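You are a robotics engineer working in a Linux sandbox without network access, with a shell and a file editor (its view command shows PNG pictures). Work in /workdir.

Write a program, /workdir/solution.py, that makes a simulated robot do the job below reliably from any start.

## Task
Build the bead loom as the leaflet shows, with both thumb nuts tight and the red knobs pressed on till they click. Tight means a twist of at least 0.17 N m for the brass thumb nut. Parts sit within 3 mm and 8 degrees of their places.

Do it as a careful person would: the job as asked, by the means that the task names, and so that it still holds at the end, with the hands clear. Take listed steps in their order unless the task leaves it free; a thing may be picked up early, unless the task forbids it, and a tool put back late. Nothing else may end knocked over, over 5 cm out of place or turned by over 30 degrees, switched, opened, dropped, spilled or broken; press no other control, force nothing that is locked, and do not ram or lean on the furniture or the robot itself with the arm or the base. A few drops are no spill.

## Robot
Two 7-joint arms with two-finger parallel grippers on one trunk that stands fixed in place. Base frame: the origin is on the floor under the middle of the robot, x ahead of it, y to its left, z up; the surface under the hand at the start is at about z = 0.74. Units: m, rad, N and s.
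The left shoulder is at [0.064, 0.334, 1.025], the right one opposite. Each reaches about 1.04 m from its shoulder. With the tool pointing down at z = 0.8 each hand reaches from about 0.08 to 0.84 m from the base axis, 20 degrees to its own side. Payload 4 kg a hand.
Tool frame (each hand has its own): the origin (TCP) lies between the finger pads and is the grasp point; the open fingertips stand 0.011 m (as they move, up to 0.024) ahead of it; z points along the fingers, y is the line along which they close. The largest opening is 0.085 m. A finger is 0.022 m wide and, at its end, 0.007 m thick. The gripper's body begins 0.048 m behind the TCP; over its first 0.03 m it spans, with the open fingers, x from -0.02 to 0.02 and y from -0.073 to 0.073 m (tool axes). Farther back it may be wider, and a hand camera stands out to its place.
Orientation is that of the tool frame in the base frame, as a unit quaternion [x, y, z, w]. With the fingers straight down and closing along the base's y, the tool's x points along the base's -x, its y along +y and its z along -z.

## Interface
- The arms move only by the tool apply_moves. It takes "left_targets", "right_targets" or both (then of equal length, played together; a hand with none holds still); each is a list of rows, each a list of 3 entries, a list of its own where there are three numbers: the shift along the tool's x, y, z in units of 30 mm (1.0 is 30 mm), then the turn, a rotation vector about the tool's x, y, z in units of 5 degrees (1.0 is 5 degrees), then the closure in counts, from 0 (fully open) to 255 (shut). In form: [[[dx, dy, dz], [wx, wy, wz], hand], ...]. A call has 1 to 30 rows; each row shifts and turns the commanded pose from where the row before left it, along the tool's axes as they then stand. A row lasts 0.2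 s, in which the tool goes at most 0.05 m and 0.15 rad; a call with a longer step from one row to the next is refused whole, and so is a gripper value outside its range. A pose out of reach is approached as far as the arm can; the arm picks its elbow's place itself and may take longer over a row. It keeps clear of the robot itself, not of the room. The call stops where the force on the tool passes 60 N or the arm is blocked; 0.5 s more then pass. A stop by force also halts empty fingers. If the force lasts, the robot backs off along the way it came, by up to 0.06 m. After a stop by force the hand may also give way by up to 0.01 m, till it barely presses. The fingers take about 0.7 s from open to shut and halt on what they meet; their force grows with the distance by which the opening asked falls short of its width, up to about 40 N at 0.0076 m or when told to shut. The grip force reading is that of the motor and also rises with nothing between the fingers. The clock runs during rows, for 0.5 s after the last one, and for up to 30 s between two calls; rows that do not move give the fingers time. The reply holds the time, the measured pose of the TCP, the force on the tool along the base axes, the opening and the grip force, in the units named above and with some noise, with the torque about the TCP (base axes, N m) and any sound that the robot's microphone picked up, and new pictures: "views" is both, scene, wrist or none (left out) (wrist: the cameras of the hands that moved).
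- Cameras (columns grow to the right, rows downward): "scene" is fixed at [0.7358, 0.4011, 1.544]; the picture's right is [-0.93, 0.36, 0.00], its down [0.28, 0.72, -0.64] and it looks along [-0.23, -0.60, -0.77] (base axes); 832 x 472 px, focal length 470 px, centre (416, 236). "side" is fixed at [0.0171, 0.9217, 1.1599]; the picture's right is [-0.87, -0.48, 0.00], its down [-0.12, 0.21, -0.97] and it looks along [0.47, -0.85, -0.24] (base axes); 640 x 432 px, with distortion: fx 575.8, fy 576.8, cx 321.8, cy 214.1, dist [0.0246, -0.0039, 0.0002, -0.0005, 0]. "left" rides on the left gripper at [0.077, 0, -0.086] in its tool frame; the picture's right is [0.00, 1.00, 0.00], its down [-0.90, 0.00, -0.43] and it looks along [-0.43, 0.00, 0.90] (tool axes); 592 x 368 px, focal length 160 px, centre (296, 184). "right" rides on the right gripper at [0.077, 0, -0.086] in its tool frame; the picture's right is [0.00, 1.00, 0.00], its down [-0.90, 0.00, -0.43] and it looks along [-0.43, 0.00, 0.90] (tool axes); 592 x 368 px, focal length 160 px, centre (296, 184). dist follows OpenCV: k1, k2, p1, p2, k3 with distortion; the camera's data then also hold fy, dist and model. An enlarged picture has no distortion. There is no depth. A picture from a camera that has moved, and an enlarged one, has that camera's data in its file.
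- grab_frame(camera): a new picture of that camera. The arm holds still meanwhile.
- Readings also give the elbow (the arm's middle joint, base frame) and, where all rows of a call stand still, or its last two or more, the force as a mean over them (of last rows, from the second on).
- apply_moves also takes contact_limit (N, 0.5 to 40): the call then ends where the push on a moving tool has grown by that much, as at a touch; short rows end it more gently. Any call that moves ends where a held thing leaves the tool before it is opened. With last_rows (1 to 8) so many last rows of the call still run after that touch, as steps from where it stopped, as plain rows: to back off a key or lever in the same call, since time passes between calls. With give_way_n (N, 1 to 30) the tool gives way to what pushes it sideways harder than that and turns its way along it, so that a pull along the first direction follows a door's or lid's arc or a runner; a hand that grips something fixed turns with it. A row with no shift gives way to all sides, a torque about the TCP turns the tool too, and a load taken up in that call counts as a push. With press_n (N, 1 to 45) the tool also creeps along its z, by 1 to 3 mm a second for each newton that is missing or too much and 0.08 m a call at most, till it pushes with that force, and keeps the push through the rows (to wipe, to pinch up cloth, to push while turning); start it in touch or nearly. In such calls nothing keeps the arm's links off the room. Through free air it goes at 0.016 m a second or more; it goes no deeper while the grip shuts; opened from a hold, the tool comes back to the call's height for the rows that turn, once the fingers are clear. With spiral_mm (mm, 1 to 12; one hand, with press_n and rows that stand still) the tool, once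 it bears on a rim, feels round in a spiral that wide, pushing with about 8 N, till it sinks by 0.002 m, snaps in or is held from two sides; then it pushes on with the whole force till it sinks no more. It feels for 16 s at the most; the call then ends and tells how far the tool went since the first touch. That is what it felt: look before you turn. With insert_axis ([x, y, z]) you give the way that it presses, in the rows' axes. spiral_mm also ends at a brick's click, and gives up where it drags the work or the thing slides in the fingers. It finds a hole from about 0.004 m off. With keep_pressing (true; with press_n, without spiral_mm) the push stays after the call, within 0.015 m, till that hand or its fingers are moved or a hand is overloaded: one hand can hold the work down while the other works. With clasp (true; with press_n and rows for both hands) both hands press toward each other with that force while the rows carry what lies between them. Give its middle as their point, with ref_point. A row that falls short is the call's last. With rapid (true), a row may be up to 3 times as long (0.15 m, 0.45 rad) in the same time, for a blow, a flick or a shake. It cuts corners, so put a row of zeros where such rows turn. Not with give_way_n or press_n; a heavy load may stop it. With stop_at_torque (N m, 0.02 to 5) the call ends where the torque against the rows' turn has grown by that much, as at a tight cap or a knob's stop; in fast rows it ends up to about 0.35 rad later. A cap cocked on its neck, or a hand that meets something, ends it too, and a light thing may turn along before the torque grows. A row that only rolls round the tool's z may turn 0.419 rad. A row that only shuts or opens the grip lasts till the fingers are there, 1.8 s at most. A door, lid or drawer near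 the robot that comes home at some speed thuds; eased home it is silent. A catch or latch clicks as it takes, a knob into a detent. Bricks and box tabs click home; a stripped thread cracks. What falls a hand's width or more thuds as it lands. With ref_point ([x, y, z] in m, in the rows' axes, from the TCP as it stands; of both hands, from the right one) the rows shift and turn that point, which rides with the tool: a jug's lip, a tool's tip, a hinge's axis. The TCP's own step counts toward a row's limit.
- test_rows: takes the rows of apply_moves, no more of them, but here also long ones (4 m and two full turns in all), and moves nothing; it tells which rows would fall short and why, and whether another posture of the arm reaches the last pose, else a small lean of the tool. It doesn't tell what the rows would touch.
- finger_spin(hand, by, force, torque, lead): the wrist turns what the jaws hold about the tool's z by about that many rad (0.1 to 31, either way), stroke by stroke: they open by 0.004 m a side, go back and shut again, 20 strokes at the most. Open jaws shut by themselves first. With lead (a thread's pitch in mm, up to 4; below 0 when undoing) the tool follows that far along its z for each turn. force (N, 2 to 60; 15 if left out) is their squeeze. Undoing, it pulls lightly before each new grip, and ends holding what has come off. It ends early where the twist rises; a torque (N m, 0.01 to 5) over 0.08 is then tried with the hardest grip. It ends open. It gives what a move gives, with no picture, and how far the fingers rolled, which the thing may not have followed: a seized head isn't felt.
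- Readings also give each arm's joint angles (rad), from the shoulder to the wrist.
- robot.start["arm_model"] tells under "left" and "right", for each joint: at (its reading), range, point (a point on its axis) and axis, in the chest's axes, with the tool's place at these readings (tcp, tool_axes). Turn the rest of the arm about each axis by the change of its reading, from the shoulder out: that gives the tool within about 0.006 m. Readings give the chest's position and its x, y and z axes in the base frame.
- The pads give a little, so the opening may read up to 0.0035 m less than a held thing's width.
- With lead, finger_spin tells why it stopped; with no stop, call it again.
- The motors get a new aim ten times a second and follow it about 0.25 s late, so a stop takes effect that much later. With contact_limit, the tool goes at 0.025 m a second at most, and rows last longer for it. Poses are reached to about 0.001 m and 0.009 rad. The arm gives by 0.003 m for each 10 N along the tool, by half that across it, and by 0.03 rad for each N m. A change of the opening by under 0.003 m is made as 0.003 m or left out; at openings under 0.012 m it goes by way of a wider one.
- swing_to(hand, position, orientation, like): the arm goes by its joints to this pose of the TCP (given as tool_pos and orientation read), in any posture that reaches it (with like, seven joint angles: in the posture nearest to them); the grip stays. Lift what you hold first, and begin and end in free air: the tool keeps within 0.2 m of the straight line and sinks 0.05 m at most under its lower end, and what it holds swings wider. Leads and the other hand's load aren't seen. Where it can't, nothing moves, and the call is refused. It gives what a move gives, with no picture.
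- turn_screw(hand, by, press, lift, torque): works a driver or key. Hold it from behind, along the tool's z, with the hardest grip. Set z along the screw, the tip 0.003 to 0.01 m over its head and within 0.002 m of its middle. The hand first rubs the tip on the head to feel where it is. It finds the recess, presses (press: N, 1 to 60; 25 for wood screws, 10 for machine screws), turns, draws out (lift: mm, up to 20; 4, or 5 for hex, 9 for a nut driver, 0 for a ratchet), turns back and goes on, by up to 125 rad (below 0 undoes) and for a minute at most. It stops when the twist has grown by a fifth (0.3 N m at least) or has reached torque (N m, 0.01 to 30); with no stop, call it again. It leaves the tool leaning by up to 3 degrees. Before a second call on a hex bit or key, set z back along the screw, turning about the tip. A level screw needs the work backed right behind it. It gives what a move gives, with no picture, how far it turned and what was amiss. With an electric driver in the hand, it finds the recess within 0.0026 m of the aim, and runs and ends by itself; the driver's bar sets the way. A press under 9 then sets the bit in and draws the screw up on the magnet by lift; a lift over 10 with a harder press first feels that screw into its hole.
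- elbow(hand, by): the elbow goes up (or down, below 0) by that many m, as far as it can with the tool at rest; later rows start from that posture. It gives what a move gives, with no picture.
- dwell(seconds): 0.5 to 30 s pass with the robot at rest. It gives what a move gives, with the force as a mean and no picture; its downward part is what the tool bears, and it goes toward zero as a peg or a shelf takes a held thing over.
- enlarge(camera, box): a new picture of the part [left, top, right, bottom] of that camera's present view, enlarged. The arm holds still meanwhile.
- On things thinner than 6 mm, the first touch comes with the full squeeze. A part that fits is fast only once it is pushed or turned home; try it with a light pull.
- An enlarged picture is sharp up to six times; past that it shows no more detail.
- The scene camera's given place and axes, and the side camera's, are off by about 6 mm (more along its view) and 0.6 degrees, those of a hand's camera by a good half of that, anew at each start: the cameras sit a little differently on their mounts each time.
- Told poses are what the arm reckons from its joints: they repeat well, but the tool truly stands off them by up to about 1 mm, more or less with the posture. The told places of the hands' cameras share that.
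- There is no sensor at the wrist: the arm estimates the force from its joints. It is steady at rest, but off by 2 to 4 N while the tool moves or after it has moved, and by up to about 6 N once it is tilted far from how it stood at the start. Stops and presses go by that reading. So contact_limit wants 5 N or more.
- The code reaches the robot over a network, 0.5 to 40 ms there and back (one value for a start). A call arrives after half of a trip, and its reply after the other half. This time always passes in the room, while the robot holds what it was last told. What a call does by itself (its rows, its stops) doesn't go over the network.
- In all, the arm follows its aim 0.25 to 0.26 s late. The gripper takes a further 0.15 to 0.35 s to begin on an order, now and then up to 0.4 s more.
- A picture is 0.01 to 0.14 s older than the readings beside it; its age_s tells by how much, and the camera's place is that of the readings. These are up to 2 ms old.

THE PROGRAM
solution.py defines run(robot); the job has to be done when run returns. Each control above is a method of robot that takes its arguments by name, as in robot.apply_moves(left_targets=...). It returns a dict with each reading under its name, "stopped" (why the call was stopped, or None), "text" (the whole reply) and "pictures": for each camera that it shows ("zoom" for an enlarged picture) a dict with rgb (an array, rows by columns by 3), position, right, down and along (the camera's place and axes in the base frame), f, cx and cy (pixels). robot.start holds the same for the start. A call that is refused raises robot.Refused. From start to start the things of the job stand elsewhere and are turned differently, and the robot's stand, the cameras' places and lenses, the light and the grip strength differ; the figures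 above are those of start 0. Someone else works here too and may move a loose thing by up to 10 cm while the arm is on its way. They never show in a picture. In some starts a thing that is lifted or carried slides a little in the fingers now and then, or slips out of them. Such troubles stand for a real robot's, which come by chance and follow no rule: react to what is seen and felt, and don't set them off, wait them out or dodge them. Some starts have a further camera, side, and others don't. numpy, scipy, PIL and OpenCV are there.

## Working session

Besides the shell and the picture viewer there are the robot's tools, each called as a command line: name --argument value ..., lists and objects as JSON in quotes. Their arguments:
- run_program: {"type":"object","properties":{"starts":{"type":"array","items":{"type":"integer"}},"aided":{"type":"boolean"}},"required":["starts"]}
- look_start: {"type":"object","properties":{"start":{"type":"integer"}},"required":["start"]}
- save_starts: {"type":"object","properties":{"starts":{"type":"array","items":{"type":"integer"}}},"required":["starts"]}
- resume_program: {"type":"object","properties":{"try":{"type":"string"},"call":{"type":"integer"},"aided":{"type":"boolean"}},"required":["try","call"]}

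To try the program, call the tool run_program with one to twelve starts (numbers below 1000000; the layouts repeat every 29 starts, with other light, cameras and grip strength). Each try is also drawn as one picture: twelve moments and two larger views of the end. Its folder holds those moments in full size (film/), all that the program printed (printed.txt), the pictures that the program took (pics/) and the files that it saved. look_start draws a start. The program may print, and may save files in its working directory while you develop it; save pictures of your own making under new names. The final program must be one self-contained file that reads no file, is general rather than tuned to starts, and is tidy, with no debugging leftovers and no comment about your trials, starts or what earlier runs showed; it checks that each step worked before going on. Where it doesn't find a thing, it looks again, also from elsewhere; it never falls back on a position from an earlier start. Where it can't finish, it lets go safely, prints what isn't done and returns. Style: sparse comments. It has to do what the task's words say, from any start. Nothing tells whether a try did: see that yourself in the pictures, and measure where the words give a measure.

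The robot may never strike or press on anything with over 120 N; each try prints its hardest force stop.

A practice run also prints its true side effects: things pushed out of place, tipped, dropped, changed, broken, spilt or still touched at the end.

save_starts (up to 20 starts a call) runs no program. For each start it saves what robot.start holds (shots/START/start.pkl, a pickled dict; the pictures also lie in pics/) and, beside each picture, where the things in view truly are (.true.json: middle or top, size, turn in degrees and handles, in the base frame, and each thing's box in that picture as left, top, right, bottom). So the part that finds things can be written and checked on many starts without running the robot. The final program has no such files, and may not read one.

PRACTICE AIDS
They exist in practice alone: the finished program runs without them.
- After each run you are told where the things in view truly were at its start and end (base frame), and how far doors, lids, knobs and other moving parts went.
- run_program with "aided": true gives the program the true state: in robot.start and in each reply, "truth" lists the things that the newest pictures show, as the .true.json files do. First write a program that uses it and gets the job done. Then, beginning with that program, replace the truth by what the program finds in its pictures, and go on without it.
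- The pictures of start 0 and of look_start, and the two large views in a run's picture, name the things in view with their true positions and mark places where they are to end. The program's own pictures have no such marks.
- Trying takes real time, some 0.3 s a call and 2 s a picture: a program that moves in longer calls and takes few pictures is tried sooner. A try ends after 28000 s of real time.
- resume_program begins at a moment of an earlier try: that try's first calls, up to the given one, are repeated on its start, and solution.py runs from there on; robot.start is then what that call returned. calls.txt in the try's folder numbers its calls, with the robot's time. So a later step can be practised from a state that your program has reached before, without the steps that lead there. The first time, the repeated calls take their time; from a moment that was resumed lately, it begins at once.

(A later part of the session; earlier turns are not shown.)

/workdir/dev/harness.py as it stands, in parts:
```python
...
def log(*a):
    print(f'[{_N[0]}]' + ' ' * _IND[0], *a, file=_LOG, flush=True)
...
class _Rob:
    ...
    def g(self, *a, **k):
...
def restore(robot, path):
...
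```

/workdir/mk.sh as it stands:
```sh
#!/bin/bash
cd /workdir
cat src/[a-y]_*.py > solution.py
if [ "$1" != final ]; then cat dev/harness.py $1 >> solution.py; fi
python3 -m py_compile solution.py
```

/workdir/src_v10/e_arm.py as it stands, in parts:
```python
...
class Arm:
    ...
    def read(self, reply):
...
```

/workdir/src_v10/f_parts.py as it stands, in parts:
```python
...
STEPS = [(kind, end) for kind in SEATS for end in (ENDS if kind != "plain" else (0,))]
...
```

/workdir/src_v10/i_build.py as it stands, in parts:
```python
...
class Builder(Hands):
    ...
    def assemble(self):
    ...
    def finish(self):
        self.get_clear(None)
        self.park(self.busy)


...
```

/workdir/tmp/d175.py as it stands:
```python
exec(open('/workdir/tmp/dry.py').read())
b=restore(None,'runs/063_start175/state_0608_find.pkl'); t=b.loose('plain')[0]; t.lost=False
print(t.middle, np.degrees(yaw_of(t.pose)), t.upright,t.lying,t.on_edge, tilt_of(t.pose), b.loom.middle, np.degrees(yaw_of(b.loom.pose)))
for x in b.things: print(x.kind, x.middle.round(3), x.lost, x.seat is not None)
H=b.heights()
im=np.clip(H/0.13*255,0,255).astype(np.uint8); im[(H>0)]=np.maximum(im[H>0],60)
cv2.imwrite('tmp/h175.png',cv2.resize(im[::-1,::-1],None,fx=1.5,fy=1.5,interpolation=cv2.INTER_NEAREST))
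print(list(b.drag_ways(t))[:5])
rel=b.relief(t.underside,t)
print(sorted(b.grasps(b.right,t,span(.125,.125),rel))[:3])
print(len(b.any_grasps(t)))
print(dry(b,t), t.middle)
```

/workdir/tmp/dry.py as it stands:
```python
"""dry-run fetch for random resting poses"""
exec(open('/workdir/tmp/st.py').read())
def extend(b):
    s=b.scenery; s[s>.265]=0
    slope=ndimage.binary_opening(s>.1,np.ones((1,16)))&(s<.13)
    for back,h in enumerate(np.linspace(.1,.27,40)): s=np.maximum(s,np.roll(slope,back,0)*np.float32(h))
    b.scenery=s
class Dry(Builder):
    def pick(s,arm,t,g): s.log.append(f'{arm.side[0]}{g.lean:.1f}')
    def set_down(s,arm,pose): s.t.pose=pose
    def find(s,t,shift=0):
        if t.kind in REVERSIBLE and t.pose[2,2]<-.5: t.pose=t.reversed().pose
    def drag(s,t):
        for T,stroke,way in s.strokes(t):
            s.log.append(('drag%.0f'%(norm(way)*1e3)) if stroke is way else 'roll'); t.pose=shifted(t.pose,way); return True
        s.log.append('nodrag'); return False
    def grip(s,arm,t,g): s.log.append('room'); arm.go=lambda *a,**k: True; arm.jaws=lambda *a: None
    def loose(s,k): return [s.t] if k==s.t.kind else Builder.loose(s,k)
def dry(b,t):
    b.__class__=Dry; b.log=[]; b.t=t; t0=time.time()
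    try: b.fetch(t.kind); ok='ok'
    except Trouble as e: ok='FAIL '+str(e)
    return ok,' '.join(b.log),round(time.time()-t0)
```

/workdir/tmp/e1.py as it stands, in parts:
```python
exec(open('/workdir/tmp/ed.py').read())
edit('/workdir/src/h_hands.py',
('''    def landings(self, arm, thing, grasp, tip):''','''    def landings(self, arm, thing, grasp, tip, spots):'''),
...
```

```bash
cd /workdir && sed -i "s#edit('/workdir/src#edit('src#" tmp/e1.py && python3 tmp/e1.py && python3 - <<'E'
s=open('/workdir/tmp/dry.py').read()
s=s.replace("def pick(s,arm,t,g): s.log.append(f'{arm.side[0]}{g.lean:.1f}')","def pick(s,arm,t,g): s.log.append(f'{arm.side[0]}{g.lean:.1f}'+('' if t is s.t else t.kind)); s.cur=t")
s=s.replace("def set_down(s,arm,pose): s.t.pose=pose","def set_down(s,arm,pose): s.cur.pose=pose")
open('/workdir/tmp/dry.py','w').write(s)
E
python3 tmp/d175.py | tail -2; cat tmp/dry2.py; echo ------; cat tmp/dry4.py
```

```text
0
('ok', 'nodrag nodrag r-0.0knob roll r0.0', 14) [ 0.478 -0.181  0.747]
exec(open('/workdir/tmp/dry.py').read())
runs=sorted(glob.glob('runs/054*')+glob.glob('runs/051*')+glob.glob('runs/046*'))
def case(seed):
    rng=np.random.default_rng(seed)
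    while True:
        run=rng.choice(runs); st=rng.choice(sorted(glob.glob(run+'/state_*_step.pkl')+glob.glob(run+'/state_*_prepare.pkl')))
        b=restore(None,str(st))
        if b.undone() and not any(t.lost for t in b.things): break
    extend(b); kind,end=b.undone()[0]; t=b.loose(kind)[rng.integers(len(b.loose(kind)))]; t.rack=None
    a,c=t.middle,(b.loom.pose@seat(kind,end))[:3,3]; H=b.heights(t); p0=t.pose
    while True:
        p=a+(c-a)*np.clip(rng.uniform(-.4,1.3),0,1)+rng.normal(size=3)*(.1 if kind in RACK_PLACES else .04); p[2]=b.level
        k=rng.random()
        R=turn(UP*rng.uniform(0,6.3)) if kind=='plain' or (kind in COLOURS and k<.4) else turn((np.pi,0,0)) if kind=='knob' and k<.7 else on_side(rng.uniform(0,6.3))
        t.pose=resting(kind,p,R).pose
        if p[0]>.25 and not (H[t.footprint()<0]>0).any(): return st,b,t
if __name__=='__main__' and len(sys.argv)>3:
  for seed in range(*map(int,sys.argv[1:4])):
    st,b,t=case(seed); d=f'{seed} {st[5:17]} {t.kind} {(t.middle*1000).round()[:2]} {t.pose[:3,2].round(1)}'
    print(d,*dry(b,t),flush=True)
------
args=__import__('sys').argv[1:]; __import__('sys').argv[1:]=[]
exec(open('/workdir/tmp/dry2.py').read())
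case0=case
def case(seed):
    rng=np.random.default_rng(seed)
    while True:
        st,b,t=case0(int(rng.integers(1e6)))
        if t.kind not in RACK_PLACES: continue
        H=b.heights(t); P=GRID_XY[H>0]; P=P[norm(P-t.middle[:2],axis=1)<.4]
        x,h,sg,gone=t.middle.copy(),yaw_of(t.level_frame()),rng.choice([-1,1]),0
        for i in range(200):
            for d in (0,1,-1):
                h2=h+d*.002/t.length*1.1; x2=x+sg*.001*np.array([-np.sin(h),np.cos(h),0])
                if box_distance(P,x2,h2,t.length,t.width).min()>0: x,h=x2,h2; break
            else: break
        if i<199:
            x[2]=b.level; t.pose=resting(t.kind,x,on_side(h)).pose; return st,b,t
if args[0]=='draw':
    src=open('tmp/dry3.py').read(); seeds=list(map(int,args[1:])); exec(src[src.index('ims=[]'):])
else:
  for seed in (range(*map(int,args)) if len(args)==3 else map(int,args)):
    st,b,t=case(seed); d=f'{seed} {st[5:17]} {t.kind} {(t.middle*1000).round()[:2]} {t.pose[:3,2].round(1)}'
    print(d,*dry(b,t),flush=True)
```

```bash
cd /workdir && cat > dev/r.py <<'E'
def main(robot):
    b = restore(robot, '/workdir/runs/063_start175/state_0603_step.pkl'); STEPS[7:] = []
    b.assemble()
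    b.finish()
E
./mk.sh dev/r.py && sed -n 598,612p runs/063_start175/calls.txt | cut -c1-200; grep -n "^\[60[0-4]\]" runs/063_start175/log.txt | cut -c1-160 | head
```

```text
598 1271.6 s apply_moves
599 1273.8 s apply_moves
600 1274.7 s apply_moves
601 1275.6 s apply_moves
602 1276.9 s apply_moves
603 1278.5 s apply_moves
604 1281.6 s apply_moves
605 1283.3 s apply_moves
606 1283.3 s enlarge
607 1283.3 s enlarge
608 1291.6 s apply_moves
609 1294.3 s apply_moves
610 1294.3 s enlarge
611 1296.8 s apply_moves
612 1296.8 s enlarge
563:[600]    -> True
564:[600]   let_go right
565:[603]   -> comb[591. -95. 792.]
566:[603] step plain 0
567:[603]  put_on plain 0
568:[603]   review
569:[603]    hover_across [ 571.8 -167.4  740. ] yaw -93.9 ax [0. 0.] 0.2 0.077
```

resume_program --try "063_start175" --call 603

```text
start 175: the program ran to its end; ended at 1283 s after 4 calls; force stops 0; side effects: none; picture: runs/064_start175/film.png
truly, at the start (base frame, m): bolted loom side middle [0.572, -0.172, 0.801], turned -96.0 degrees; plain loom side middle [0.668, -0.18, 0.746], turned -91.0 degrees; oak spacer tube middle [0.622, 0.048, 0.8], turned -74.0 degrees; spring comb middle [0.566, 0.032, 0.8], turned -74.0 degrees; warp roller middle [0.51, 0.016, 0.812], turned -74.0 degrees; black ratchet disc middle [0.395, 0.094, 0.744], turned -131.0 degrees; oak spacer tube middle [0.677, -0.39, 0.8], turned -92.0 degrees; spring comb middle [0.619, -0.388, 0.8], turned -92.0 degrees; warp roller middle [0.561, -0.386, 0.812], turned -92.0 degrees; black ratchet disc middle [0.377, -0.263, 0.744], turned 119.0 degrees; brass thumb nut middle [0.669, 0.15, 0.745], turned -174.0 degrees; red roller knob middle [0.744, 0.098, 0.75], turned 146.0 degrees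; brass thumb nut middle [0.762, -0.42, 0.745], turned 132.0 degrees; red roller knob middle [0.455, -0.225, 0.75], turned 46.0 degrees; gold barrel bead middle [0.554, -0.536, 0.749], turned -110.0 degrees; oak parts rack middle [0.566, 0.032, 0.758], turned -74.0 degrees
truly, at the end (base frame, m): bolted loom side middle [0.571, -0.168, 0.801], turned -94.0 degrees; plain loom side middle [0.502, -0.172, 0.746], turned -88.0 degrees; oak spacer tube middle [0.556, -0.205, 0.792], turned -92.0 degrees; spring comb middle [0.58, -0.242, 0.792], turned -139.0 degrees; warp roller middle [0.56, -0.276, 0.804], turned -77.0 degrees; black ratchet disc middle [0.395, 0.094, 0.744], turned -131.0 degrees; oak spacer tube middle [0.561, -0.129, 0.792], turned -83.0 degrees; spring comb middle [0.59, -0.094, 0.792], turned -2.0 degrees; warp roller middle [0.573, -0.058, 0.804], turned -137.0 degrees; black ratchet disc middle [0.377, -0.263, 0.744], turned 119.0 degrees; brass thumb nut middle [0.669, 0.15, 0.745], turned -174.0 degrees; red roller knob middle [0.744, 0.098, 0.75], turned 146.0 degrees; brass thumb nut middle [0.762, -0.42, 0.745], turned 132.0 degrees; red roller knob middle [0.455, -0.225, 0.75], turned 46.0 degrees; oak parts rack middle [0.566, 0.032, 0.758], turned -74.0 degrees; oak parts rack middle [0.619, -0.388, 0.758], turned -92.0 degrees
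IndexError: list index out of range
real 682 s; []
```

```bash
cd /workdir && tail -30 runs/064_start175/log.txt | cut -c1-200
```

```text
  File "solution.py", line 1914, in put_on
    self.fetch(kind)
    ~~~~~~~~~~^^^^^^
  File "solution.py", line 2186, in g
    r = f(self, *a, **k)
  File "solution.py", line 1747, in fetch
    if (thing.upright and kind in RACK_PLACES) or not any(remedy(thing) for remedy in remedies):
                                                      ~~~^^^^^^^^^^^^^^^^^^^^^^^^^^^^^^^^^^^^^^
  File "solution.py", line 1747, in <genexpr>
    if (thing.upright and kind in RACK_PLACES) or not any(remedy(thing) for remedy in remedies):
                                                          ~~~~~~^^^^^^^
  File "solution.py", line 2186, in g
    r = f(self, *a, **k)
  File "solution.py", line 1696, in clear_round
    return any(self.ferry(t, self.any_grasps(t), away_from=thing)
               for t in sorted(gaps, key=gaps.get) if gaps[t] < 0.07)
  File "solution.py", line 1696, in <genexpr>
    return any(self.ferry(t, self.any_grasps(t), away_from=thing)
               ~~~~~~~~~~^^^^^^^^^^^^^^^^^^^^^^^^^^^^^^^^^^^^^^^^
  File "solution.py", line 2186, in g
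    r = f(self, *a, **k)
  File "solution.py", line 1584, in ferry
    places = list(itertools.islice(self.landings(arm, thing, grasp, tip, spots), 6))
  File "solution.py", line 1572, in landings
    onward = self.useful_grasp(there, relief)
  File "solution.py", line 1479, in useful_grasp
    if not (thing.upright or post) or any(self.ways_on(kind, places[0], held_by(grasp, thing))):
                                                             ~~~~~~^^^
IndexError: list index out of range
```

```bash
cd /workdir && cat > dev/r.py <<'E'
def main(robot):
    b = restore(robot, '/workdir/runs/063_start175/state_0603_step.pkl')
    u = b.undone; b.undone = lambda: [s for s in u() if s in STEPS[:7]]
    b.assemble()
    b.finish()
E
./mk.sh dev/r.py
```

```text
(no output)
```

resume_program --try "063_start175" --call 603

```text
start 175: the program ran to its end; ended at 1450 s after 81 calls; force stops 0; side effects: none; picture: runs/065_start175/film.png
truly, at the start (base frame, m): bolted loom side middle [0.572, -0.172, 0.801], turned -96.0 degrees; plain loom side middle [0.668, -0.18, 0.746], turned -91.0 degrees; oak spacer tube middle [0.622, 0.048, 0.8], turned -74.0 degrees; spring comb middle [0.566, 0.032, 0.8], turned -74.0 degrees; warp roller middle [0.51, 0.016, 0.812], turned -74.0 degrees; black ratchet disc middle [0.395, 0.094, 0.744], turned -131.0 degrees; oak spacer tube middle [0.677, -0.39, 0.8], turned -92.0 degrees; spring comb middle [0.619, -0.388, 0.8], turned -92.0 degrees; warp roller middle [0.561, -0.386, 0.812], turned -92.0 degrees; black ratchet disc middle [0.377, -0.263, 0.744], turned 119.0 degrees; brass thumb nut middle [0.669, 0.15, 0.745], turned -174.0 degrees; red roller knob middle [0.744, 0.098, 0.75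], turned 146.0 degrees; brass thumb nut middle [0.762, -0.42, 0.745], turned 132.0 degrees; red roller knob middle [0.455, -0.225, 0.75], turned 46.0 degrees; gold barrel bead middle [0.554, -0.536, 0.749], turned -110.0 degrees; oak parts rack middle [0.566, 0.032, 0.758], turned -74.0 degrees
truly, at the end (base frame, m): bolted loom side middle [0.571, -0.168, 0.801], turned -94.0 degrees; plain loom side middle [0.572, -0.168, 0.838], turned 87.0 degrees; oak spacer tube middle [0.556, -0.205, 0.792], turned -92.0 degrees; spring comb middle [0.581, -0.242, 0.792], turned -139.0 degrees; warp roller middle [0.56, -0.276, 0.804], turned -77.0 degrees; black ratchet disc middle [0.395, 0.094, 0.744], turned -131.0 degrees; oak spacer tube middle [0.561, -0.129, 0.792], turned -83.0 degrees; spring comb middle [0.59, -0.094, 0.792], turned -2.0 degrees; warp roller middle [0.573, -0.058, 0.804], turned -137.0 degrees; black ratchet disc middle [0.377, -0.263, 0.744], turned 119.0 degrees; brass thumb nut middle [0.669, 0.15, 0.745], turned -174.0 degrees; red roller knob middle [0.744, 0.098, 0.75], turned 146.0 degrees; brass thumb nut middle [0.762, -0.42, 0.745], turned 132.0 degrees; red roller knob middle [0.371, -0.177, 0.75], turned 68.0 degrees; white pot lid middle [0.397, 0.445, 0.745], turned -90.0 degrees; teal cord reel middle [0.487, 0.42, 0.757], turned -90.0 degrees
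real 224 s; []
```

```bash
cd /workdir && cp -r src src_v11 && (timeout 560 python3 tmp/dry2.py 1000 1200 2 > tmp/o1.txt 2>&1 & timeout 560 python3 tmp/dry2.py 1001 1200 2 > tmp/o2.txt 2>&1; wait); cat tmp/o1.txt tmp/o2.txt | wc -l; cat tmp/o1.txt tmp/o2.txt | grep -v " ok " | cut -c1-200; cat tmp/o1.txt tmp/o2.txt | grep -E "[0-9](knob|nut|disc)" | cut -c1-200
```

```text
200
1074 046_start124 roller [ 664. -127.] [-0.9 -0.3  0. ] ok roll roll roll r-0.0knob r-0.0 r0.8 80
```

```bash
cd /workdir && ./mk.sh final && wc -l solution.py && awk 'length>120' solution.py | wc -l && grep -n -i -E "print\(|open\(|pickle|debug|truth|trial|start [0-9]|run [0-9]|#" solution.py | cut -c1-170
```

```text
2104 solution.py
0
21:# ---------------------------------------------------------------- geometry
105:# ---------------------------------------------------------------- pictures
200:# ---------------------------------------------------------------- the table from above
207:# The brightness at which a pixel may be glare on the material.
319:        def trial(first):
341:        return max(map(trial, strips), key=lambda t: t[0])
382:# ---------------------------------------------------------------- shapes and edge fitting
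604:# ---------------------------------------------------------------- arms
843:# ---------------------------------------------------------------- the kit
865:# Width between the fingers, height, and how far above its foot the fingertips take it.
870:# Where on the bolted side a part belongs; its foot's height where it first meets its place and when home;
871:# and how far above home it may come to rest before it is screwed or pressed on.
875:# What a part has to meet, about the middle of its place.
962:    def footprint(self, xy=GRID_XY):
976:            raise_to(self.footprint() < CELL / 2, self.corners()[:, 2].max())
1008:# ---------------------------------------------------------------- what is where
1203:            known = any(side.footprint(pose[:2, 3]) < 0 for side in sides.values())
1235:            strays[thing.footprint() < 0.015] = False
1246:            heights[thing.footprint() < 0.025] = 0
1275:# ---------------------------------------------------------------- finding what has strayed
1280:        tops = [(t.corners()[:, 2].max(), t.footprint(point[:2])) for t in self.in_place() if t.body.slabs]
1393:        self.scenery[thing.footprint() < 0.008] = 0
1395:            thing.rack = next((rack for rack in self.loose("rack") if rack.footprint(thing.pose[:2, 3]) < 0), None)
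1409:# ---------------------------------------------------------------- picking up and putting down
1412:# Taken with such a lean, a part can be tipped a quarter turn without the hand meeting the table.
1582:        spots = [spot for spot in self.free_spots(thing) if not away_from or away_from.footprint(spot) > 0.1]
1627:            if not any(taken[stage.footprint() < margin].any() for stage in stages) and all(map(handy, stages[3:])):
1633:        return sorted((across, -across), key=lambda way: heights[thing.footprint(GRID_XY - way[:2]) < 0.02].sum())
1671:            hits = (taken[board.footprint(GRID_XY - t * way[:2]) < t * 0.01].any() for t in (0.5, 1))
1677:        board = min(boards, key=lambda board: board.footprint(thing.middle[:2]))
1678:        if not 0 < board.footprint(thing.middle[:2]) < 0.06:
1680:        taken = (self.heights() > 0) & (board.footprint() > CELL)
1685:        way = max(ways, key=lambda way: board.footprint((thing.middle - way)[:2]))
1695:        gaps = {t: thing.footprint(t.middle[:2]) for t in self.in_place(thing) if t.kind in COLOURS and t.seat is None}
1752:# ---------------------------------------------------------------- putting together
1755:# A single reading of the twist can be far off, so the fewer agree, the higher they have to be.
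1766:        def trial(steps, spread, doubt=0.0):
1775:        trials = [trial(sweep(y=span(1.5, 0.3), z=np.arange(-3, most, 0.3)), (0.02, 1, 1, 3, 0.2, 10)),
1776:                  trial(sweep(span(4, 0.3), span(1.5, 0.3)), (1, 1, 0.2, 3, 1, 10))]
1777:        if max(merit for merit, _ in trials) < 0.7:
1778:            trials += [trial(sweep(span(8, 0.8), z=z + span(4, 1), pitch=span(200, 20)), (3, 1, 3, 3, 30, 10), 0.15)
1780:        thing.in_hand = inv(arm.pose) @ max(trials, key=lambda t: t[0])[1]
2098:        print(f"The loom is built. The nuts took {twists} N m, and both knobs clicked.")
2100:        print(f"Stopped: {trouble}. Not done:", ", ".join(NAMES.get(kind, kind) for kind, _ in builder.undone()))
2104:        print(f"The hand is not parked: {trouble}.")
```

run_program --starts '[176,177,178,179,180,181,182,183,184,185]'

```text
start 176: the program ran to its end; ended at 1387 s after 924 calls; force stops 0; side effects: none; picture: runs/066_start176/film.png
truly, at the start (base frame, m): bolted loom side middle [0.471, 0.076, 0.801], turned -171.0 degrees; plain loom side middle [0.635, -0.272, 0.746], turned -91.0 degrees; oak spacer tube middle [0.597, -0.021, 0.8], turned -80.0 degrees; spring comb middle [0.54, -0.031, 0.8], turned -80.0 degrees; warp roller middle [0.482, -0.041, 0.812], turned -80.0 degrees; black ratchet disc middle [0.746, 0.07, 0.744], turned -87.0 degrees; oak spacer tube middle [0.635, -0.459, 0.8], turned -93.0 degrees; spring comb middle [0.577, -0.456, 0.8], turned -93.0 degrees; warp roller middle [0.519, -0.453, 0.812], turned -93.0 degrees; black ratchet disc middle [0.738, -0.45, 0.744], turned 170.0 degrees; brass thumb nut middle [0.666, -0.105, 0.745], turned -143.0 degrees; red roller knob middle [0.736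, -0.086, 0.75], turned 165.0 degrees; brass thumb nut middle [0.47, -0.2, 0.745], turned 42.0 degrees; red roller knob middle [0.795, -0.518, 0.75], turned 126.0 degrees; oak parts rack middle [0.54, -0.031, 0.758], turned -80.0 degrees; oak parts rack middle [0.577, -0.456, 0.758], turned -93.0 degrees
truly, at the end (base frame, m): bolted loom side middle [0.475, 0.061, 0.801], turned -179.0 degrees; plain loom side middle [0.474, 0.061, 0.838], turned -179.0 degrees; oak spacer tube middle [0.513, 0.074, 0.792], turned -88.0 degrees; spring comb middle [0.401, 0.046, 0.792], turned -86.0 degrees; warp roller middle [0.365, 0.064, 0.804], turned -106.0 degrees; black ratchet disc middle [0.365, 0.064, 0.848], turned -70.0 degrees; oak spacer tube middle [0.436, 0.072, 0.792], turned -97.0 degrees; spring comb middle [0.549, 0.049, 0.792], turned -101.0 degrees; warp roller middle [0.583, 0.068, 0.804], turned -67.0 degrees; black ratchet disc middle [0.583, 0.069, 0.848], turned -81.0 degrees; brass thumb nut middle [0.513, 0.074, 0.849], turned -173.0 degrees; red roller knob middle [0.365, 0.064, 0.864], turned 164.0 degrees; brass thumb nut middle [0.437, 0.072, 0.849], turned 16.0 degrees; red roller knob middle [0.583, 0.068, 0.864], turned 129.0 degrees; gold barrel bead middle [0.554, -0.586, 0.749], turned -110.0 degrees; white pot lid middle [0.397, 0.395, 0.745], turned -90.0 degrees
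The loom is built. The nuts took 0.43 and 0.27 N m, and both knobs clicked.

start 177: the program ran to its end; ended at 1339 s after 893 calls; force stops 0; side effects: none; picture: runs/066_start177/film.png
truly, at the start (base frame, m): bolted loom side middle [0.481, -0.276, 0.801], turned 69.0 degrees; plain loom side middle [0.662, -0.283, 0.746], turned -88.0 degrees; oak spacer tube middle [0.717, -0.085, 0.8], turned -95.0 degrees; spring comb middle [0.659, -0.08, 0.8], turned -95.0 degrees; warp roller middle [0.602, -0.075, 0.812], turned -95.0 degrees; black ratchet disc middle [0.507, -0.003, 0.744], turned 166.0 degrees; oak spacer tube middle [0.729, -0.493, 0.8], turned -105.0 degrees; spring comb middle [0.673, -0.477, 0.8], turned -105.0 degrees; warp roller middle [0.617, -0.462, 0.812], turned -105.0 degrees; black ratchet disc middle [0.745, -0.389, 0.744], turned -150.0 degrees; brass thumb nut middle [0.617, 0.05, 0.745], turned 119.0 degrees; red roller knob middle [0.369, -0.178, 0.75], turned -169.0 degrees; brass thumb nut middle [0.544, -0.47, 0.745], turned 71.0 degrees; red roller knob middle [0.449, -0.495, 0.75], turned -59.0 degrees; long divider middle [0.632, 0.53, 0.76], turned -90.0 degrees; teal cord reel middle [0.487, 0.32, 0.757], turned -90.0 degrees
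truly, at the end (base frame, m): bolted loom side middle [0.469, -0.262, 0.801], turned 57.0 degrees; plain loom side middle [0.469, -0.263, 0.838], turned 57.0 degrees; oak spacer tube middle [0.458, -0.301, 0.792], turned -106.0 degrees; spring comb middle [0.498, -0.192, 0.792], turned -47.0 degrees; warp roller middle [0.533, -0.173, 0.804], turned -88.0 degrees; black ratchet disc middle [0.414, -0.357, 0.848], turned 164.0 degrees; oak spacer tube middle [0.5, -0.237, 0.792], turned -113.0 degrees; spring comb middle [0.417, -0.317, 0.792], turned -105.0 degrees; warp roller middle [0.414, -0.357, 0.804], turned -168.0 degrees; black ratchet disc middle [0.533, -0.173, 0.848], turned -148.0 degrees; brass thumb nut middle [0.458, -0.301, 0.849], turned 83.0 degrees; red roller knob middle [0.414, -0.357, 0.865], turned -170.0 degrees; brass thumb nut middle [0.5, -0.237, 0.849], turned 46.0 degrees; red roller knob middle [0.533, -0.173, 0.864], turned -57.0 degrees; gold barrel bead middle [0.554, -0.636, 0.749], turned -110.0 degrees; white pot lid middle [0.397, 0.345, 0.745], turned -90.0 degrees
The loom is built. The nuts took 0.34 and 0.24 N m, and both knobs clicked.

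start 178: the program ran to its end; ended at 1346 s after 878 calls; force stops 0; side effects: none; picture: runs/066_start178/film.png
truly, at the start (base frame, m): bolted loom side middle [0.495, -0.281, 0.801], turned 80.0 degrees; plain loom side middle [0.731, -0.224, 0.746], turned -88.0 degrees; oak spacer tube middle [0.683, -0.006, 0.8], turned -98.0 degrees; spring comb middle [0.626, 0.001, 0.8], turned -98.0 degrees; warp roller middle [0.568, 0.009, 0.812], turned -98.0 degrees; black ratchet disc middle [0.6, 0.097, 0.744], turned 51.0 degrees; oak spacer tube middle [0.67, -0.46, 0.8], turned -87.0 degrees; spring comb middle [0.612, -0.463, 0.8], turned -87.0 degrees; warp roller middle [0.554, -0.466, 0.812], turned -87.0 degrees; black ratchet disc middle [0.91, -0.476, 0.744], turned -115.0 degrees; brass thumb nut middle [0.746, -0.018, 0.745], turned 148.0 degrees; red roller knob middle [0.878, 0.107, 0.75], turned 119.0 degrees; brass thumb nut middle [0.611, -0.285, 0.745], turned -164.0 degrees; red roller knob middle [0.766, -0.397, 0.75], turned 174.0 degrees; teal cord reel middle [0.537, 0.37, 0.757], turned -90.0 degrees; white pot lid middle [0.447, 0.395, 0.745], turned -90.0 degrees
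truly, at the end (base frame, m): bolted loom side middle [0.483, -0.276, 0.801], turned 70.0 degrees; plain loom side middle [0.483, -0.276, 0.838], turned 70.0 degrees; oak spacer tube middle [0.507, -0.244, 0.792], turned -108.0 degrees; spring comb middle [0.495, -0.201, 0.792], turned -164.0 degrees; warp roller middle [0.525, -0.175, 0.804], turned -92.0 degrees; black ratchet disc middle [0.451, -0.38, 0.848], turned 51.0 degrees; oak spacer tube middle [0.482, -0.316, 0.792], turned -95.0 degrees; spring comb middle [0.445, -0.341, 0.792], turned -65.0 degrees; warp roller middle [0.451, -0.38, 0.804], turned -136.0 degrees; black ratchet disc middle [0.525, -0.175, 0.848], turned -167.0 degrees; brass thumb nut middle [0.507, -0.244, 0.849], turned 115.0 degrees; red roller knob middle [0.525, -0.175, 0.864], turned 98.0 degrees; brass thumb nut middle [0.481, -0.316, 0.849], turned 164.0 degrees; red roller knob middle [0.451, -0.38, 0.864], turned 175.0 degrees; white pot lid middle [0.447, 0.395, 0.745], turned -90.0 degrees; gold barrel bead middle [0.604, -0.586, 0.749], turned -110.0 degrees
The loom is built. The nuts took 0.35 and 0.35 N m, and both knobs clicked.

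start 179: the program ran to its end; ended at 1459 s after 911 calls; force stops 0; side effects: none; picture: runs/066_start179/film.png
truly, at the start (base frame, m): bolted loom side middle [0.415, -0.287, 0.801], turned -73.0 degrees; plain loom side middle [0.684, -0.273, 0.746], turned -82.0 degrees; oak spacer tube middle [0.609, -0.037, 0.8], turned -79.0 degrees; spring comb middle [0.552, -0.048, 0.8], turned -79.0 degrees; warp roller middle [0.495, -0.06, 0.812], turned -79.0 degrees; black ratchet disc middle [0.72, -0.09, 0.744], turned 36.0 degrees; oak spacer tube middle [0.678, -0.486, 0.8], turned -93.0 degrees; spring comb middle [0.621, -0.483, 0.8], turned -93.0 degrees; warp roller middle [0.563, -0.479, 0.812], turned -93.0 degrees; black ratchet disc middle [0.842, -0.523, 0.744], turned -49.0 degrees; brass thumb nut middle [0.787, 0.027, 0.745], turned 19.0 degrees; red roller knob middle [0.428, -0.015, 0.75], turned 131.0 degrees; brass thumb nut middle [0.658, -0.567, 0.745], turned -110.0 degrees; red roller knob middle [0.519, -0.347, 0.75], turned 176.0 degrees; long divider middle [0.632, 0.53, 0.76], turned -90.0 degrees; teal cord reel middle [0.487, 0.32, 0.757], turned -90.0 degrees
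truly, at the end (base frame, m): bolted loom side middle [0.407, -0.292, 0.801], turned -78.0 degrees; plain loom side middle [0.407, -0.293, 0.838], turned -78.0 degrees; oak spacer tube middle [0.404, -0.332, 0.792], turned -82.0 degrees; spring comb middle [0.405, -0.217, 0.792], turned -60.0 degrees; warp roller middle [0.426, -0.4, 0.804], turned -47.0 degrees; black ratchet disc middle [0.379, -0.186, 0.848], turned 81.0 degrees; oak spacer tube middle [0.387, -0.258, 0.792], turned -99.0 degrees; spring comb middle [0.437, -0.362, 0.792], turned -124.0 degrees; warp roller middle [0.379, -0.187, 0.804], turned -111.0 degrees; black ratchet disc middle [0.426, -0.4, 0.848], turned 165.0 degrees; brass thumb nut middle [0.404, -0.332, 0.849], turned -5.0 degrees; red roller knob middle [0.379, -0.187, 0.864], turned 131.0 degrees; brass thumb nut middle [0.387, -0.258, 0.849], turned -146.0 degrees; red roller knob middle [0.426, -0.4, 0.864], turned 175.0 degrees; gold barrel bead middle [0.554, -0.636, 0.749], turned -110.0 degrees; silver ribbed spacer middle [0.554, -0.68, 0.748], turned -73.0 degrees
The loom is built. The nuts took 0.39 and 0.29 N m, and both knobs clicked.

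start 180: the program ran to its end; ended at 1215 s after 834 calls; force stops 1, the hardest at 60 N; side effects: none; picture: runs/066_start180/film.png
truly, at the start (base frame, m): bolted loom side middle [0.565, -0.298, 0.801], turned -91.0 degrees; plain loom side middle [0.669, -0.293, 0.746], turned -89.0 degrees; oak spacer tube middle [0.707, -0.031, 0.8], turned -67.0 degrees; spring comb middle [0.653, -0.054, 0.8], turned -67.0 degrees; warp roller middle [0.6, -0.076, 0.812], turned -67.0 degrees; black ratchet disc middle [0.403, -0.174, 0.744], turned 73.0 degrees; oak spacer tube middle [0.666, -0.478, 0.8], turned -89.0 degrees; spring comb middle [0.608, -0.479, 0.8], turned -89.0 degrees; warp roller middle [0.55, -0.48, 0.812], turned -89.0 degrees; black ratchet disc middle [0.736, -0.365, 0.744], turned 174.0 degrees; brass thumb nut middle [0.514, -0.099, 0.745], turned -43.0 degrees; red roller knob middle [0.649, 0.04, 0.75], turned 29.0 degrees; brass thumb nut middle [0.442, -0.249, 0.745], turned 180.0 degrees; red roller knob middle [0.436, -0.578, 0.75], turned 142.0 degrees; white pot lid middle [0.397, 0.185, 0.745], turned -90.0 degrees; pink cord reel middle [0.487, 0.23, 0.757], turned -90.0 degrees
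truly, at the end (base frame, m): bolted loom side middle [0.552, -0.294, 0.801], turned -98.0 degrees; plain loom side middle [0.551, -0.293, 0.838], turned -98.0 degrees; oak spacer tube middle [0.535, -0.33, 0.792], turned -136.0 degrees; spring comb middle [0.576, -0.223, 0.792], turned -141.0 degrees; warp roller middle [0.561, -0.185, 0.804], turned -143.0 degrees; black ratchet disc middle [0.562, -0.184, 0.848], turned 84.0 degrees; oak spacer tube middle [0.545, -0.255, 0.792], turned -86.0 degrees; spring comb middle [0.555, -0.369, 0.792], turned -113.0 degrees; warp roller middle [0.532, -0.401, 0.804], turned -55.0 degrees; black ratchet disc middle [0.532, -0.401, 0.848], turned 177.0 degrees; brass thumb nut middle [0.534, -0.33, 0.849], turned -64.0 degrees; red roller knob middle [0.532, -0.401, 0.864], turned 27.0 degrees; brass thumb nut middle [0.545, -0.255, 0.849], turned 153.0 degrees; red roller knob middle [0.561, -0.185, 0.864], turned 143.0 degrees; gold barrel bead middle [0.554, -0.636, 0.749], turned -110.0 degrees; silver ribbed spacer middle [0.554, -0.68, 0.748], turned -73.0 degrees
The loom is built. The nuts took 0.31 and 0.32 N m, and both knobs clicked.

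start 181: the program ran to its end; ended at 1338 s after 901 calls; force stops 0; side effects: none; picture: runs/066_start181/film.png
truly, at the start (base frame, m): bolted loom side middle [0.462, -0.214, 0.801], turned -51.0 degrees; plain loom side middle [0.673, -0.167, 0.746], turned 97.0 degrees; oak spacer tube middle [0.705, 0.036, 0.8], turned -93.0 degrees; spring comb middle [0.647, 0.039, 0.8], turned -93.0 degrees; warp roller middle [0.589, 0.042, 0.812], turned -93.0 degrees; black ratchet disc middle [0.433, -0.035, 0.744], turned -38.0 degrees; oak spacer tube middle [0.688, -0.373, 0.8], turned -89.0 degrees; spring comb middle [0.63, -0.374, 0.8], turned -89.0 degrees; warp roller middle [0.572, -0.375, 0.812], turned -89.0 degrees; black ratchet disc middle [0.814, -0.427, 0.744], turned -147.0 degrees; brass thumb nut middle [0.818, 0.161, 0.745], turned 159.0 degrees; red roller knob middle [0.459, 0.089, 0.75], turned -58.0 degrees; brass thumb nut middle [0.422, -0.435, 0.745], turned 177.0 degrees; red roller knob middle [0.674, -0.44, 0.75], turned 81.0 degrees; gold barrel bead middle [0.554, -0.536, 0.749], turned -110.0 degrees; silver ribbed spacer middle [0.554, -0.58, 0.748], turned -73.0 degrees
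truly, at the end (base frame, m): bolted loom side middle [0.458, -0.216, 0.801], turned -54.0 degrees; plain loom side middle [0.458, -0.216, 0.838], turned -53.0 degrees; oak spacer tube middle [0.471, -0.254, 0.792], turned -98.0 degrees; spring comb middle [0.513, -0.267, 0.792], turned -106.0 degrees; warp roller middle [0.519, -0.307, 0.804], turned -38.0 degrees; black ratchet disc middle [0.389, -0.132, 0.848], turned -35.0 degrees; oak spacer tube middle [0.426, -0.193, 0.792], turned -90.0 degrees; spring comb middle [0.426, -0.148, 0.792], turned -9.0 degrees; warp roller middle [0.389, -0.131, 0.804], turned -81.0 degrees; black ratchet disc middle [0.519, -0.307, 0.848], turned -147.0 degrees; brass thumb nut middle [0.471, -0.254, 0.849], turned -109.0 degrees; red roller knob middle [0.389, -0.131, 0.865], turned -61.0 degrees; brass thumb nut middle [0.426, -0.193, 0.849], turned 156.0 degrees; red roller knob middle [0.519, -0.307, 0.864], turned 110.0 degrees; white pot lid middle [0.397, 0.445, 0.745], turned -90.0 degrees; teal cord reel middle [0.487, 0.42, 0.757], turned -90.0 degrees
The loom is built. The nuts took 0.37 and 0.31 N m, and both knobs clicked.

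start 182: the program ran to its end; ended at 1497 s after 933 calls; force stops 0; side effects: none; picture: runs/066_start182/film.png
truly, at the start (base frame, m): bolted loom side middle [0.504, -0.288, 0.801], turned -106.0 degrees; plain loom side middle [0.714, -0.292, 0.746], turned 96.0 degrees; oak spacer tube middle [0.673, -0.022, 0.8], turned -88.0 degrees; spring comb middle [0.615, -0.024, 0.8], turned -88.0 degrees; warp roller middle [0.557, -0.026, 0.812], turned -88.0 degrees; black ratchet disc middle [0.632, -0.206, 0.744], turned -68.0 degrees; oak spacer tube middle [0.735, -0.493, 0.8], turned -92.0 degrees; spring comb middle [0.677, -0.491, 0.8], turned -92.0 degrees; warp roller middle [0.619, -0.489, 0.812], turned -92.0 degrees; black ratchet disc middle [0.514, -0.559, 0.744], turned 26.0 degrees; brass thumb nut middle [0.792, -0.038, 0.745], turned 120.0 degrees; red roller knob middle [0.558, -0.092, 0.75], turned 153.0 degrees; brass thumb nut middle [0.61, -0.396, 0.745], turned 160.0 degrees; red roller knob middle [0.606, -0.27, 0.75], turned 33.0 degrees; teal cord reel middle [0.537, 0.32, 0.757], turned -90.0 degrees; white pot lid middle [0.447, 0.345, 0.745], turned -90.0 degrees
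truly, at the end (base frame, m): bolted loom side middle [0.497, -0.286, 0.801], turned -112.0 degrees; plain loom side middle [0.497, -0.285, 0.838], turned -111.0 degrees; oak spacer tube middle [0.472, -0.317, 0.792], turned -97.0 degrees; spring comb middle [0.537, -0.222, 0.792], turned -94.0 degrees; warp roller middle [0.452, -0.386, 0.804], turned -91.0 degrees; black ratchet disc middle [0.453, -0.386, 0.848], turned -67.0 degrees; oak spacer tube middle [0.5, -0.246, 0.792], turned -98.0 degrees; spring comb middle [0.483, -0.36, 0.792], turned -178.0 degrees; warp roller middle [0.532, -0.183, 0.804], turned -140.0 degrees; black ratchet disc middle [0.532, -0.182, 0.848], turned 29.0 degrees; brass thumb nut middle [0.472, -0.317, 0.849], turned 57.0 degrees; red roller knob middle [0.452, -0.386, 0.864], turned 137.0 degrees; brass thumb nut middle [0.5, -0.246, 0.849], turned 138.0 degrees; red roller knob middle [0.532, -0.183, 0.864], turned 31.0 degrees; white pot lid middle [0.447, 0.345, 0.745], turned -90.0 degrees; gold barrel bead middle [0.604, -0.636, 0.749], turned -110.0 degrees
The loom is built. The nuts took 0.36 and 0.39 N m, and both knobs clicked.

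start 183: the program ran to its end; ended at 1237 s after 838 calls; force stops 0; side effects: none; picture: runs/066_start183/film.png
truly, at the start (base frame, m): bolted loom side middle [0.504, -0.264, 0.801], turned 174.0 degrees; plain loom side middle [0.698, -0.185, 0.746], turned 89.0 degrees; oak spacer tube middle [0.674, 0.052, 0.8], turned -61.0 degrees; spring comb middle [0.623, 0.024, 0.8], turned -61.0 degrees; warp roller middle [0.573, -0.004, 0.812], turned -61.0 degrees; black ratchet disc middle [0.717, 0.121, 0.744], turned -2.0 degrees; oak spacer tube middle [0.723, -0.376, 0.8], turned -82.0 degrees; spring comb middle [0.666, -0.385, 0.8], turned -82.0 degrees; warp roller middle [0.609, -0.393, 0.812], turned -82.0 degrees; black ratchet disc middle [0.855, -0.479, 0.744], turned -85.0 degrees; brass thumb nut middle [0.398, -0.064, 0.745], turned 44.0 degrees; red roller knob middle [0.553, -0.129, 0.75], turned 92.0 degrees; brass thumb nut middle [0.504, -0.393, 0.745], turned -8.0 degrees; red roller knob middle [0.615, -0.138, 0.75], turned 130.0 degrees; gold barrel bead middle [0.554, -0.536, 0.749], turned -110.0 degrees; silver ribbed spacer middle [0.554, -0.58, 0.748], turned -73.0 degrees
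truly, at the end (base frame, m): bolted loom side middle [0.505, -0.262, 0.801], turned 173.0 degrees; plain loom side middle [0.505, -0.262, 0.838], turned 173.0 degrees; oak spacer tube middle [0.469, -0.245, 0.792], turned -65.0 degrees; spring comb middle [0.43, -0.267, 0.792], turned -63.0 degrees; warp roller middle [0.397, -0.243, 0.804], turned -114.0 degrees; black ratchet disc middle [0.614, -0.271, 0.848], turned -1.0 degrees; oak spacer tube middle [0.544, -0.255, 0.792], turned -83.0 degrees; spring comb middle [0.576, -0.286, 0.792], turned -94.0 degrees; warp roller middle [0.614, -0.271, 0.804], turned -74.0 degrees; black ratchet disc middle [0.397, -0.243, 0.848], turned -48.0 degrees; brass thumb nut middle [0.544, -0.255, 0.849], turned 22.0 degrees; red roller knob middle [0.397, -0.243, 0.864], turned 93.0 degrees; brass thumb nut middle [0.469, -0.246, 0.849], turned -27.0 degrees; red roller knob middle [0.614, -0.271, 0.864], turned 128.0 degrees; white pot lid middle [0.397, 0.445, 0.745], turned -90.0 degrees; teal cord reel middle [0.487, 0.42, 0.757], turned -90.0 degrees
The loom is built. The nuts took 0.43 and 0.31 N m, and both knobs clicked.

start 184: the program ran to its end; ended at 1350 s after 868 calls; force stops 0; side effects: none; picture: runs/066_start184/film.png
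truly, at the start (base frame, m): bolted loom side middle [0.438, -0.179, 0.801], turned 163.0 degrees; plain loom side middle [0.682, -0.25, 0.746], turned -88.0 degrees; oak spacer tube middle [0.677, 0.085, 0.8], turned -79.0 degrees; spring comb middle [0.62, 0.074, 0.8], turned -79.0 degrees; warp roller middle [0.563, 0.063, 0.812], turned -79.0 degrees; black ratchet disc middle [0.509, -0.016, 0.744], turned 59.0 degrees; oak spacer tube middle [0.589, -0.333, 0.8], turned -84.0 degrees; spring comb middle [0.531, -0.339, 0.8], turned -84.0 degrees; warp roller middle [0.473, -0.345, 0.812], turned -84.0 degrees; black ratchet disc middle [0.593, -0.446, 0.744], turned 163.0 degrees; brass thumb nut middle [0.803, 0.072, 0.745], turned -40.0 degrees; red roller knob middle [0.624, 0.184, 0.75], turned -15.0 degrees; brass thumb nut middle [0.658, -0.423, 0.745], turned -45.0 degrees; red roller knob middle [0.679, -0.549, 0.75], turned 179.0 degrees; teal cord reel middle [0.487, 0.42, 0.757], turned -90.0 degrees; short divider middle [0.612, 0.417, 0.76], turned 0.0 degrees
truly, at the end (base frame, m): bolted loom side middle [0.435, -0.19, 0.801], turned 158.0 degrees; plain loom side middle [0.435, -0.19, 0.838], turned 158.0 degrees; oak spacer tube middle [0.405, -0.164, 0.792], turned -81.0 degrees; spring comb middle [0.361, -0.175, 0.792], turned -82.0 degrees; warp roller middle [0.335, -0.145, 0.804], turned -150.0 degrees; black ratchet disc middle [0.538, -0.225, 0.848], turned 57.0 degrees; oak spacer tube middle [0.474, -0.193, 0.792], turned -86.0 degrees; spring comb middle [0.499, -0.23, 0.792], turned -112.0 degrees; warp roller middle [0.538, -0.225, 0.804], turned -85.0 degrees; black ratchet disc middle [0.335, -0.145, 0.848], turned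 -143.0 degrees; brass thumb nut middle [0.404, -0.164, 0.849], turned 40.0 degrees; red roller knob middle [0.538, -0.225, 0.864], turned -16.0 degrees; brass thumb nut middle [0.475, -0.192, 0.849], turned -71.0 degrees; red roller knob middle [0.335, -0.145, 0.864], turned -179.0 degrees; white pot lid middle [0.397, 0.445, 0.745], turned -90.0 degrees; teal cord reel middle [0.487, 0.42, 0.757], turned -90.0 degrees
The loom is built. The nuts took 0.37 and 0.41 N m, and both knobs clicked.

start 185: the program ran to its end; ended at 1285 s after 870 calls; force stops 0; side effects: none; picture: runs/066_start185/film.png
truly, at the start (base frame, m): bolted loom side middle [0.412, -0.168, 0.801], turned -144.0 degrees; plain loom side middle [0.65, -0.203, 0.746], turned -95.0 degrees; oak spacer tube middle [0.583, 0.102, 0.8], turned -61.0 degrees; spring comb middle [0.533, 0.074, 0.8], turned -61.0 degrees; warp roller middle [0.482, 0.046, 0.812], turned -61.0 degrees; black ratchet disc middle [0.766, 0.073, 0.744], turned 83.0 degrees; oak spacer tube middle [0.616, -0.379, 0.8], turned -77.0 degrees; spring comb middle [0.56, -0.393, 0.8], turned -77.0 degrees; warp roller middle [0.503, -0.406, 0.812], turned -77.0 degrees; black ratchet disc middle [0.723, -0.303, 0.744], turned 5.0 degrees; brass thumb nut middle [0.626, -0.021, 0.745], turned 172.0 degrees; red roller knob middle [0.694, 0.024, 0.75], turned 148.0 degrees; brass thumb nut middle [0.572, -0.197, 0.745], turned 82.0 degrees; red roller knob middle [0.71, -0.428, 0.75], turned 14.0 degrees; oak parts rack middle [0.56, -0.393, 0.758], turned -77.0 degrees; gold barrel bead middle [0.554, -0.536, 0.749], turned -110.0 degrees
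truly, at the end (base frame, m): bolted loom side middle [0.415, -0.166, 0.801], turned -146.0 degrees; plain loom side middle [0.415, -0.166, 0.838], turned -145.0 degrees; oak spacer tube middle [0.376, -0.178, 0.792], turned -63.0 degrees; spring comb middle [0.484, -0.136, 0.792], turned -79.0 degrees; warp roller middle [0.322, -0.224, 0.804], turned -94.0 degrees; black ratchet disc middle [0.323, -0.223, 0.848], turned 44.0 degrees; oak spacer tube middle [0.44, -0.134, 0.792], turned -80.0 degrees; spring comb middle [0.362, -0.22, 0.792], turned -29.0 degrees; warp roller middle [0.502, -0.1, 0.804], turned -22.0 degrees; black ratchet disc middle [0.502, -0.1, 0.848], turned 41.0 degrees; brass thumb nut middle [0.44, -0.135, 0.849], turned 146.0 degrees; red roller knob middle [0.322, -0.224, 0.864], turned 148.0 degrees; brass thumb nut middle [0.377, -0.178, 0.849], turned 48.0 degrees; red roller knob middle [0.502, -0.1, 0.864], turned 15.0 degrees; white pot lid middle [0.397, 0.445, 0.745], turned -90.0 degrees; teal cord reel middle [0.487, 0.42, 0.757], turned -90.0 degrees
The loom is built. The nuts took 0.40 and 0.43 N m, and both knobs clicked.
```

```bash
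cd /workdir; ls runs/066_start180 runs/066_start180/film; ls runs/066_start180/pics | wc -l; cut -d' ' -f4- runs/066_start*/calls.txt | sort | uniq -c; ls runs/066_start180/pics | tail -3; cat runs/066_start180/pics/$(ls runs/066_start180/pics | grep json | tail -1)
```

```text
runs/066_start180:
calls.txt
film
film.png
pics
printed.txt
solution.py

runs/066_start180/film:
00_0s.png
01_35s.png
02_83s.png
03_152s.png
04_220s.png
05_275s.png
06_390s.png
07_493s.png
08_685s.png
09_948s.png
10_1052s.png
11_1215s.png
382
   6805 apply_moves
     28 elbow
   1877 enlarge
    140 grab_frame
860_zoom.png
862_zoom.json
862_zoom.png
{"position": [0.5975, -0.3639, 1.0048], "right": [0.4845, -0.8748, 0.0024], "down": [-0.7913, -0.4371, 0.4275], "along": [-0.3729, -0.209, -0.9041], "f": 652.7, "cx": 293.3, "cy": 33.5, "age_s": 0.021}
```

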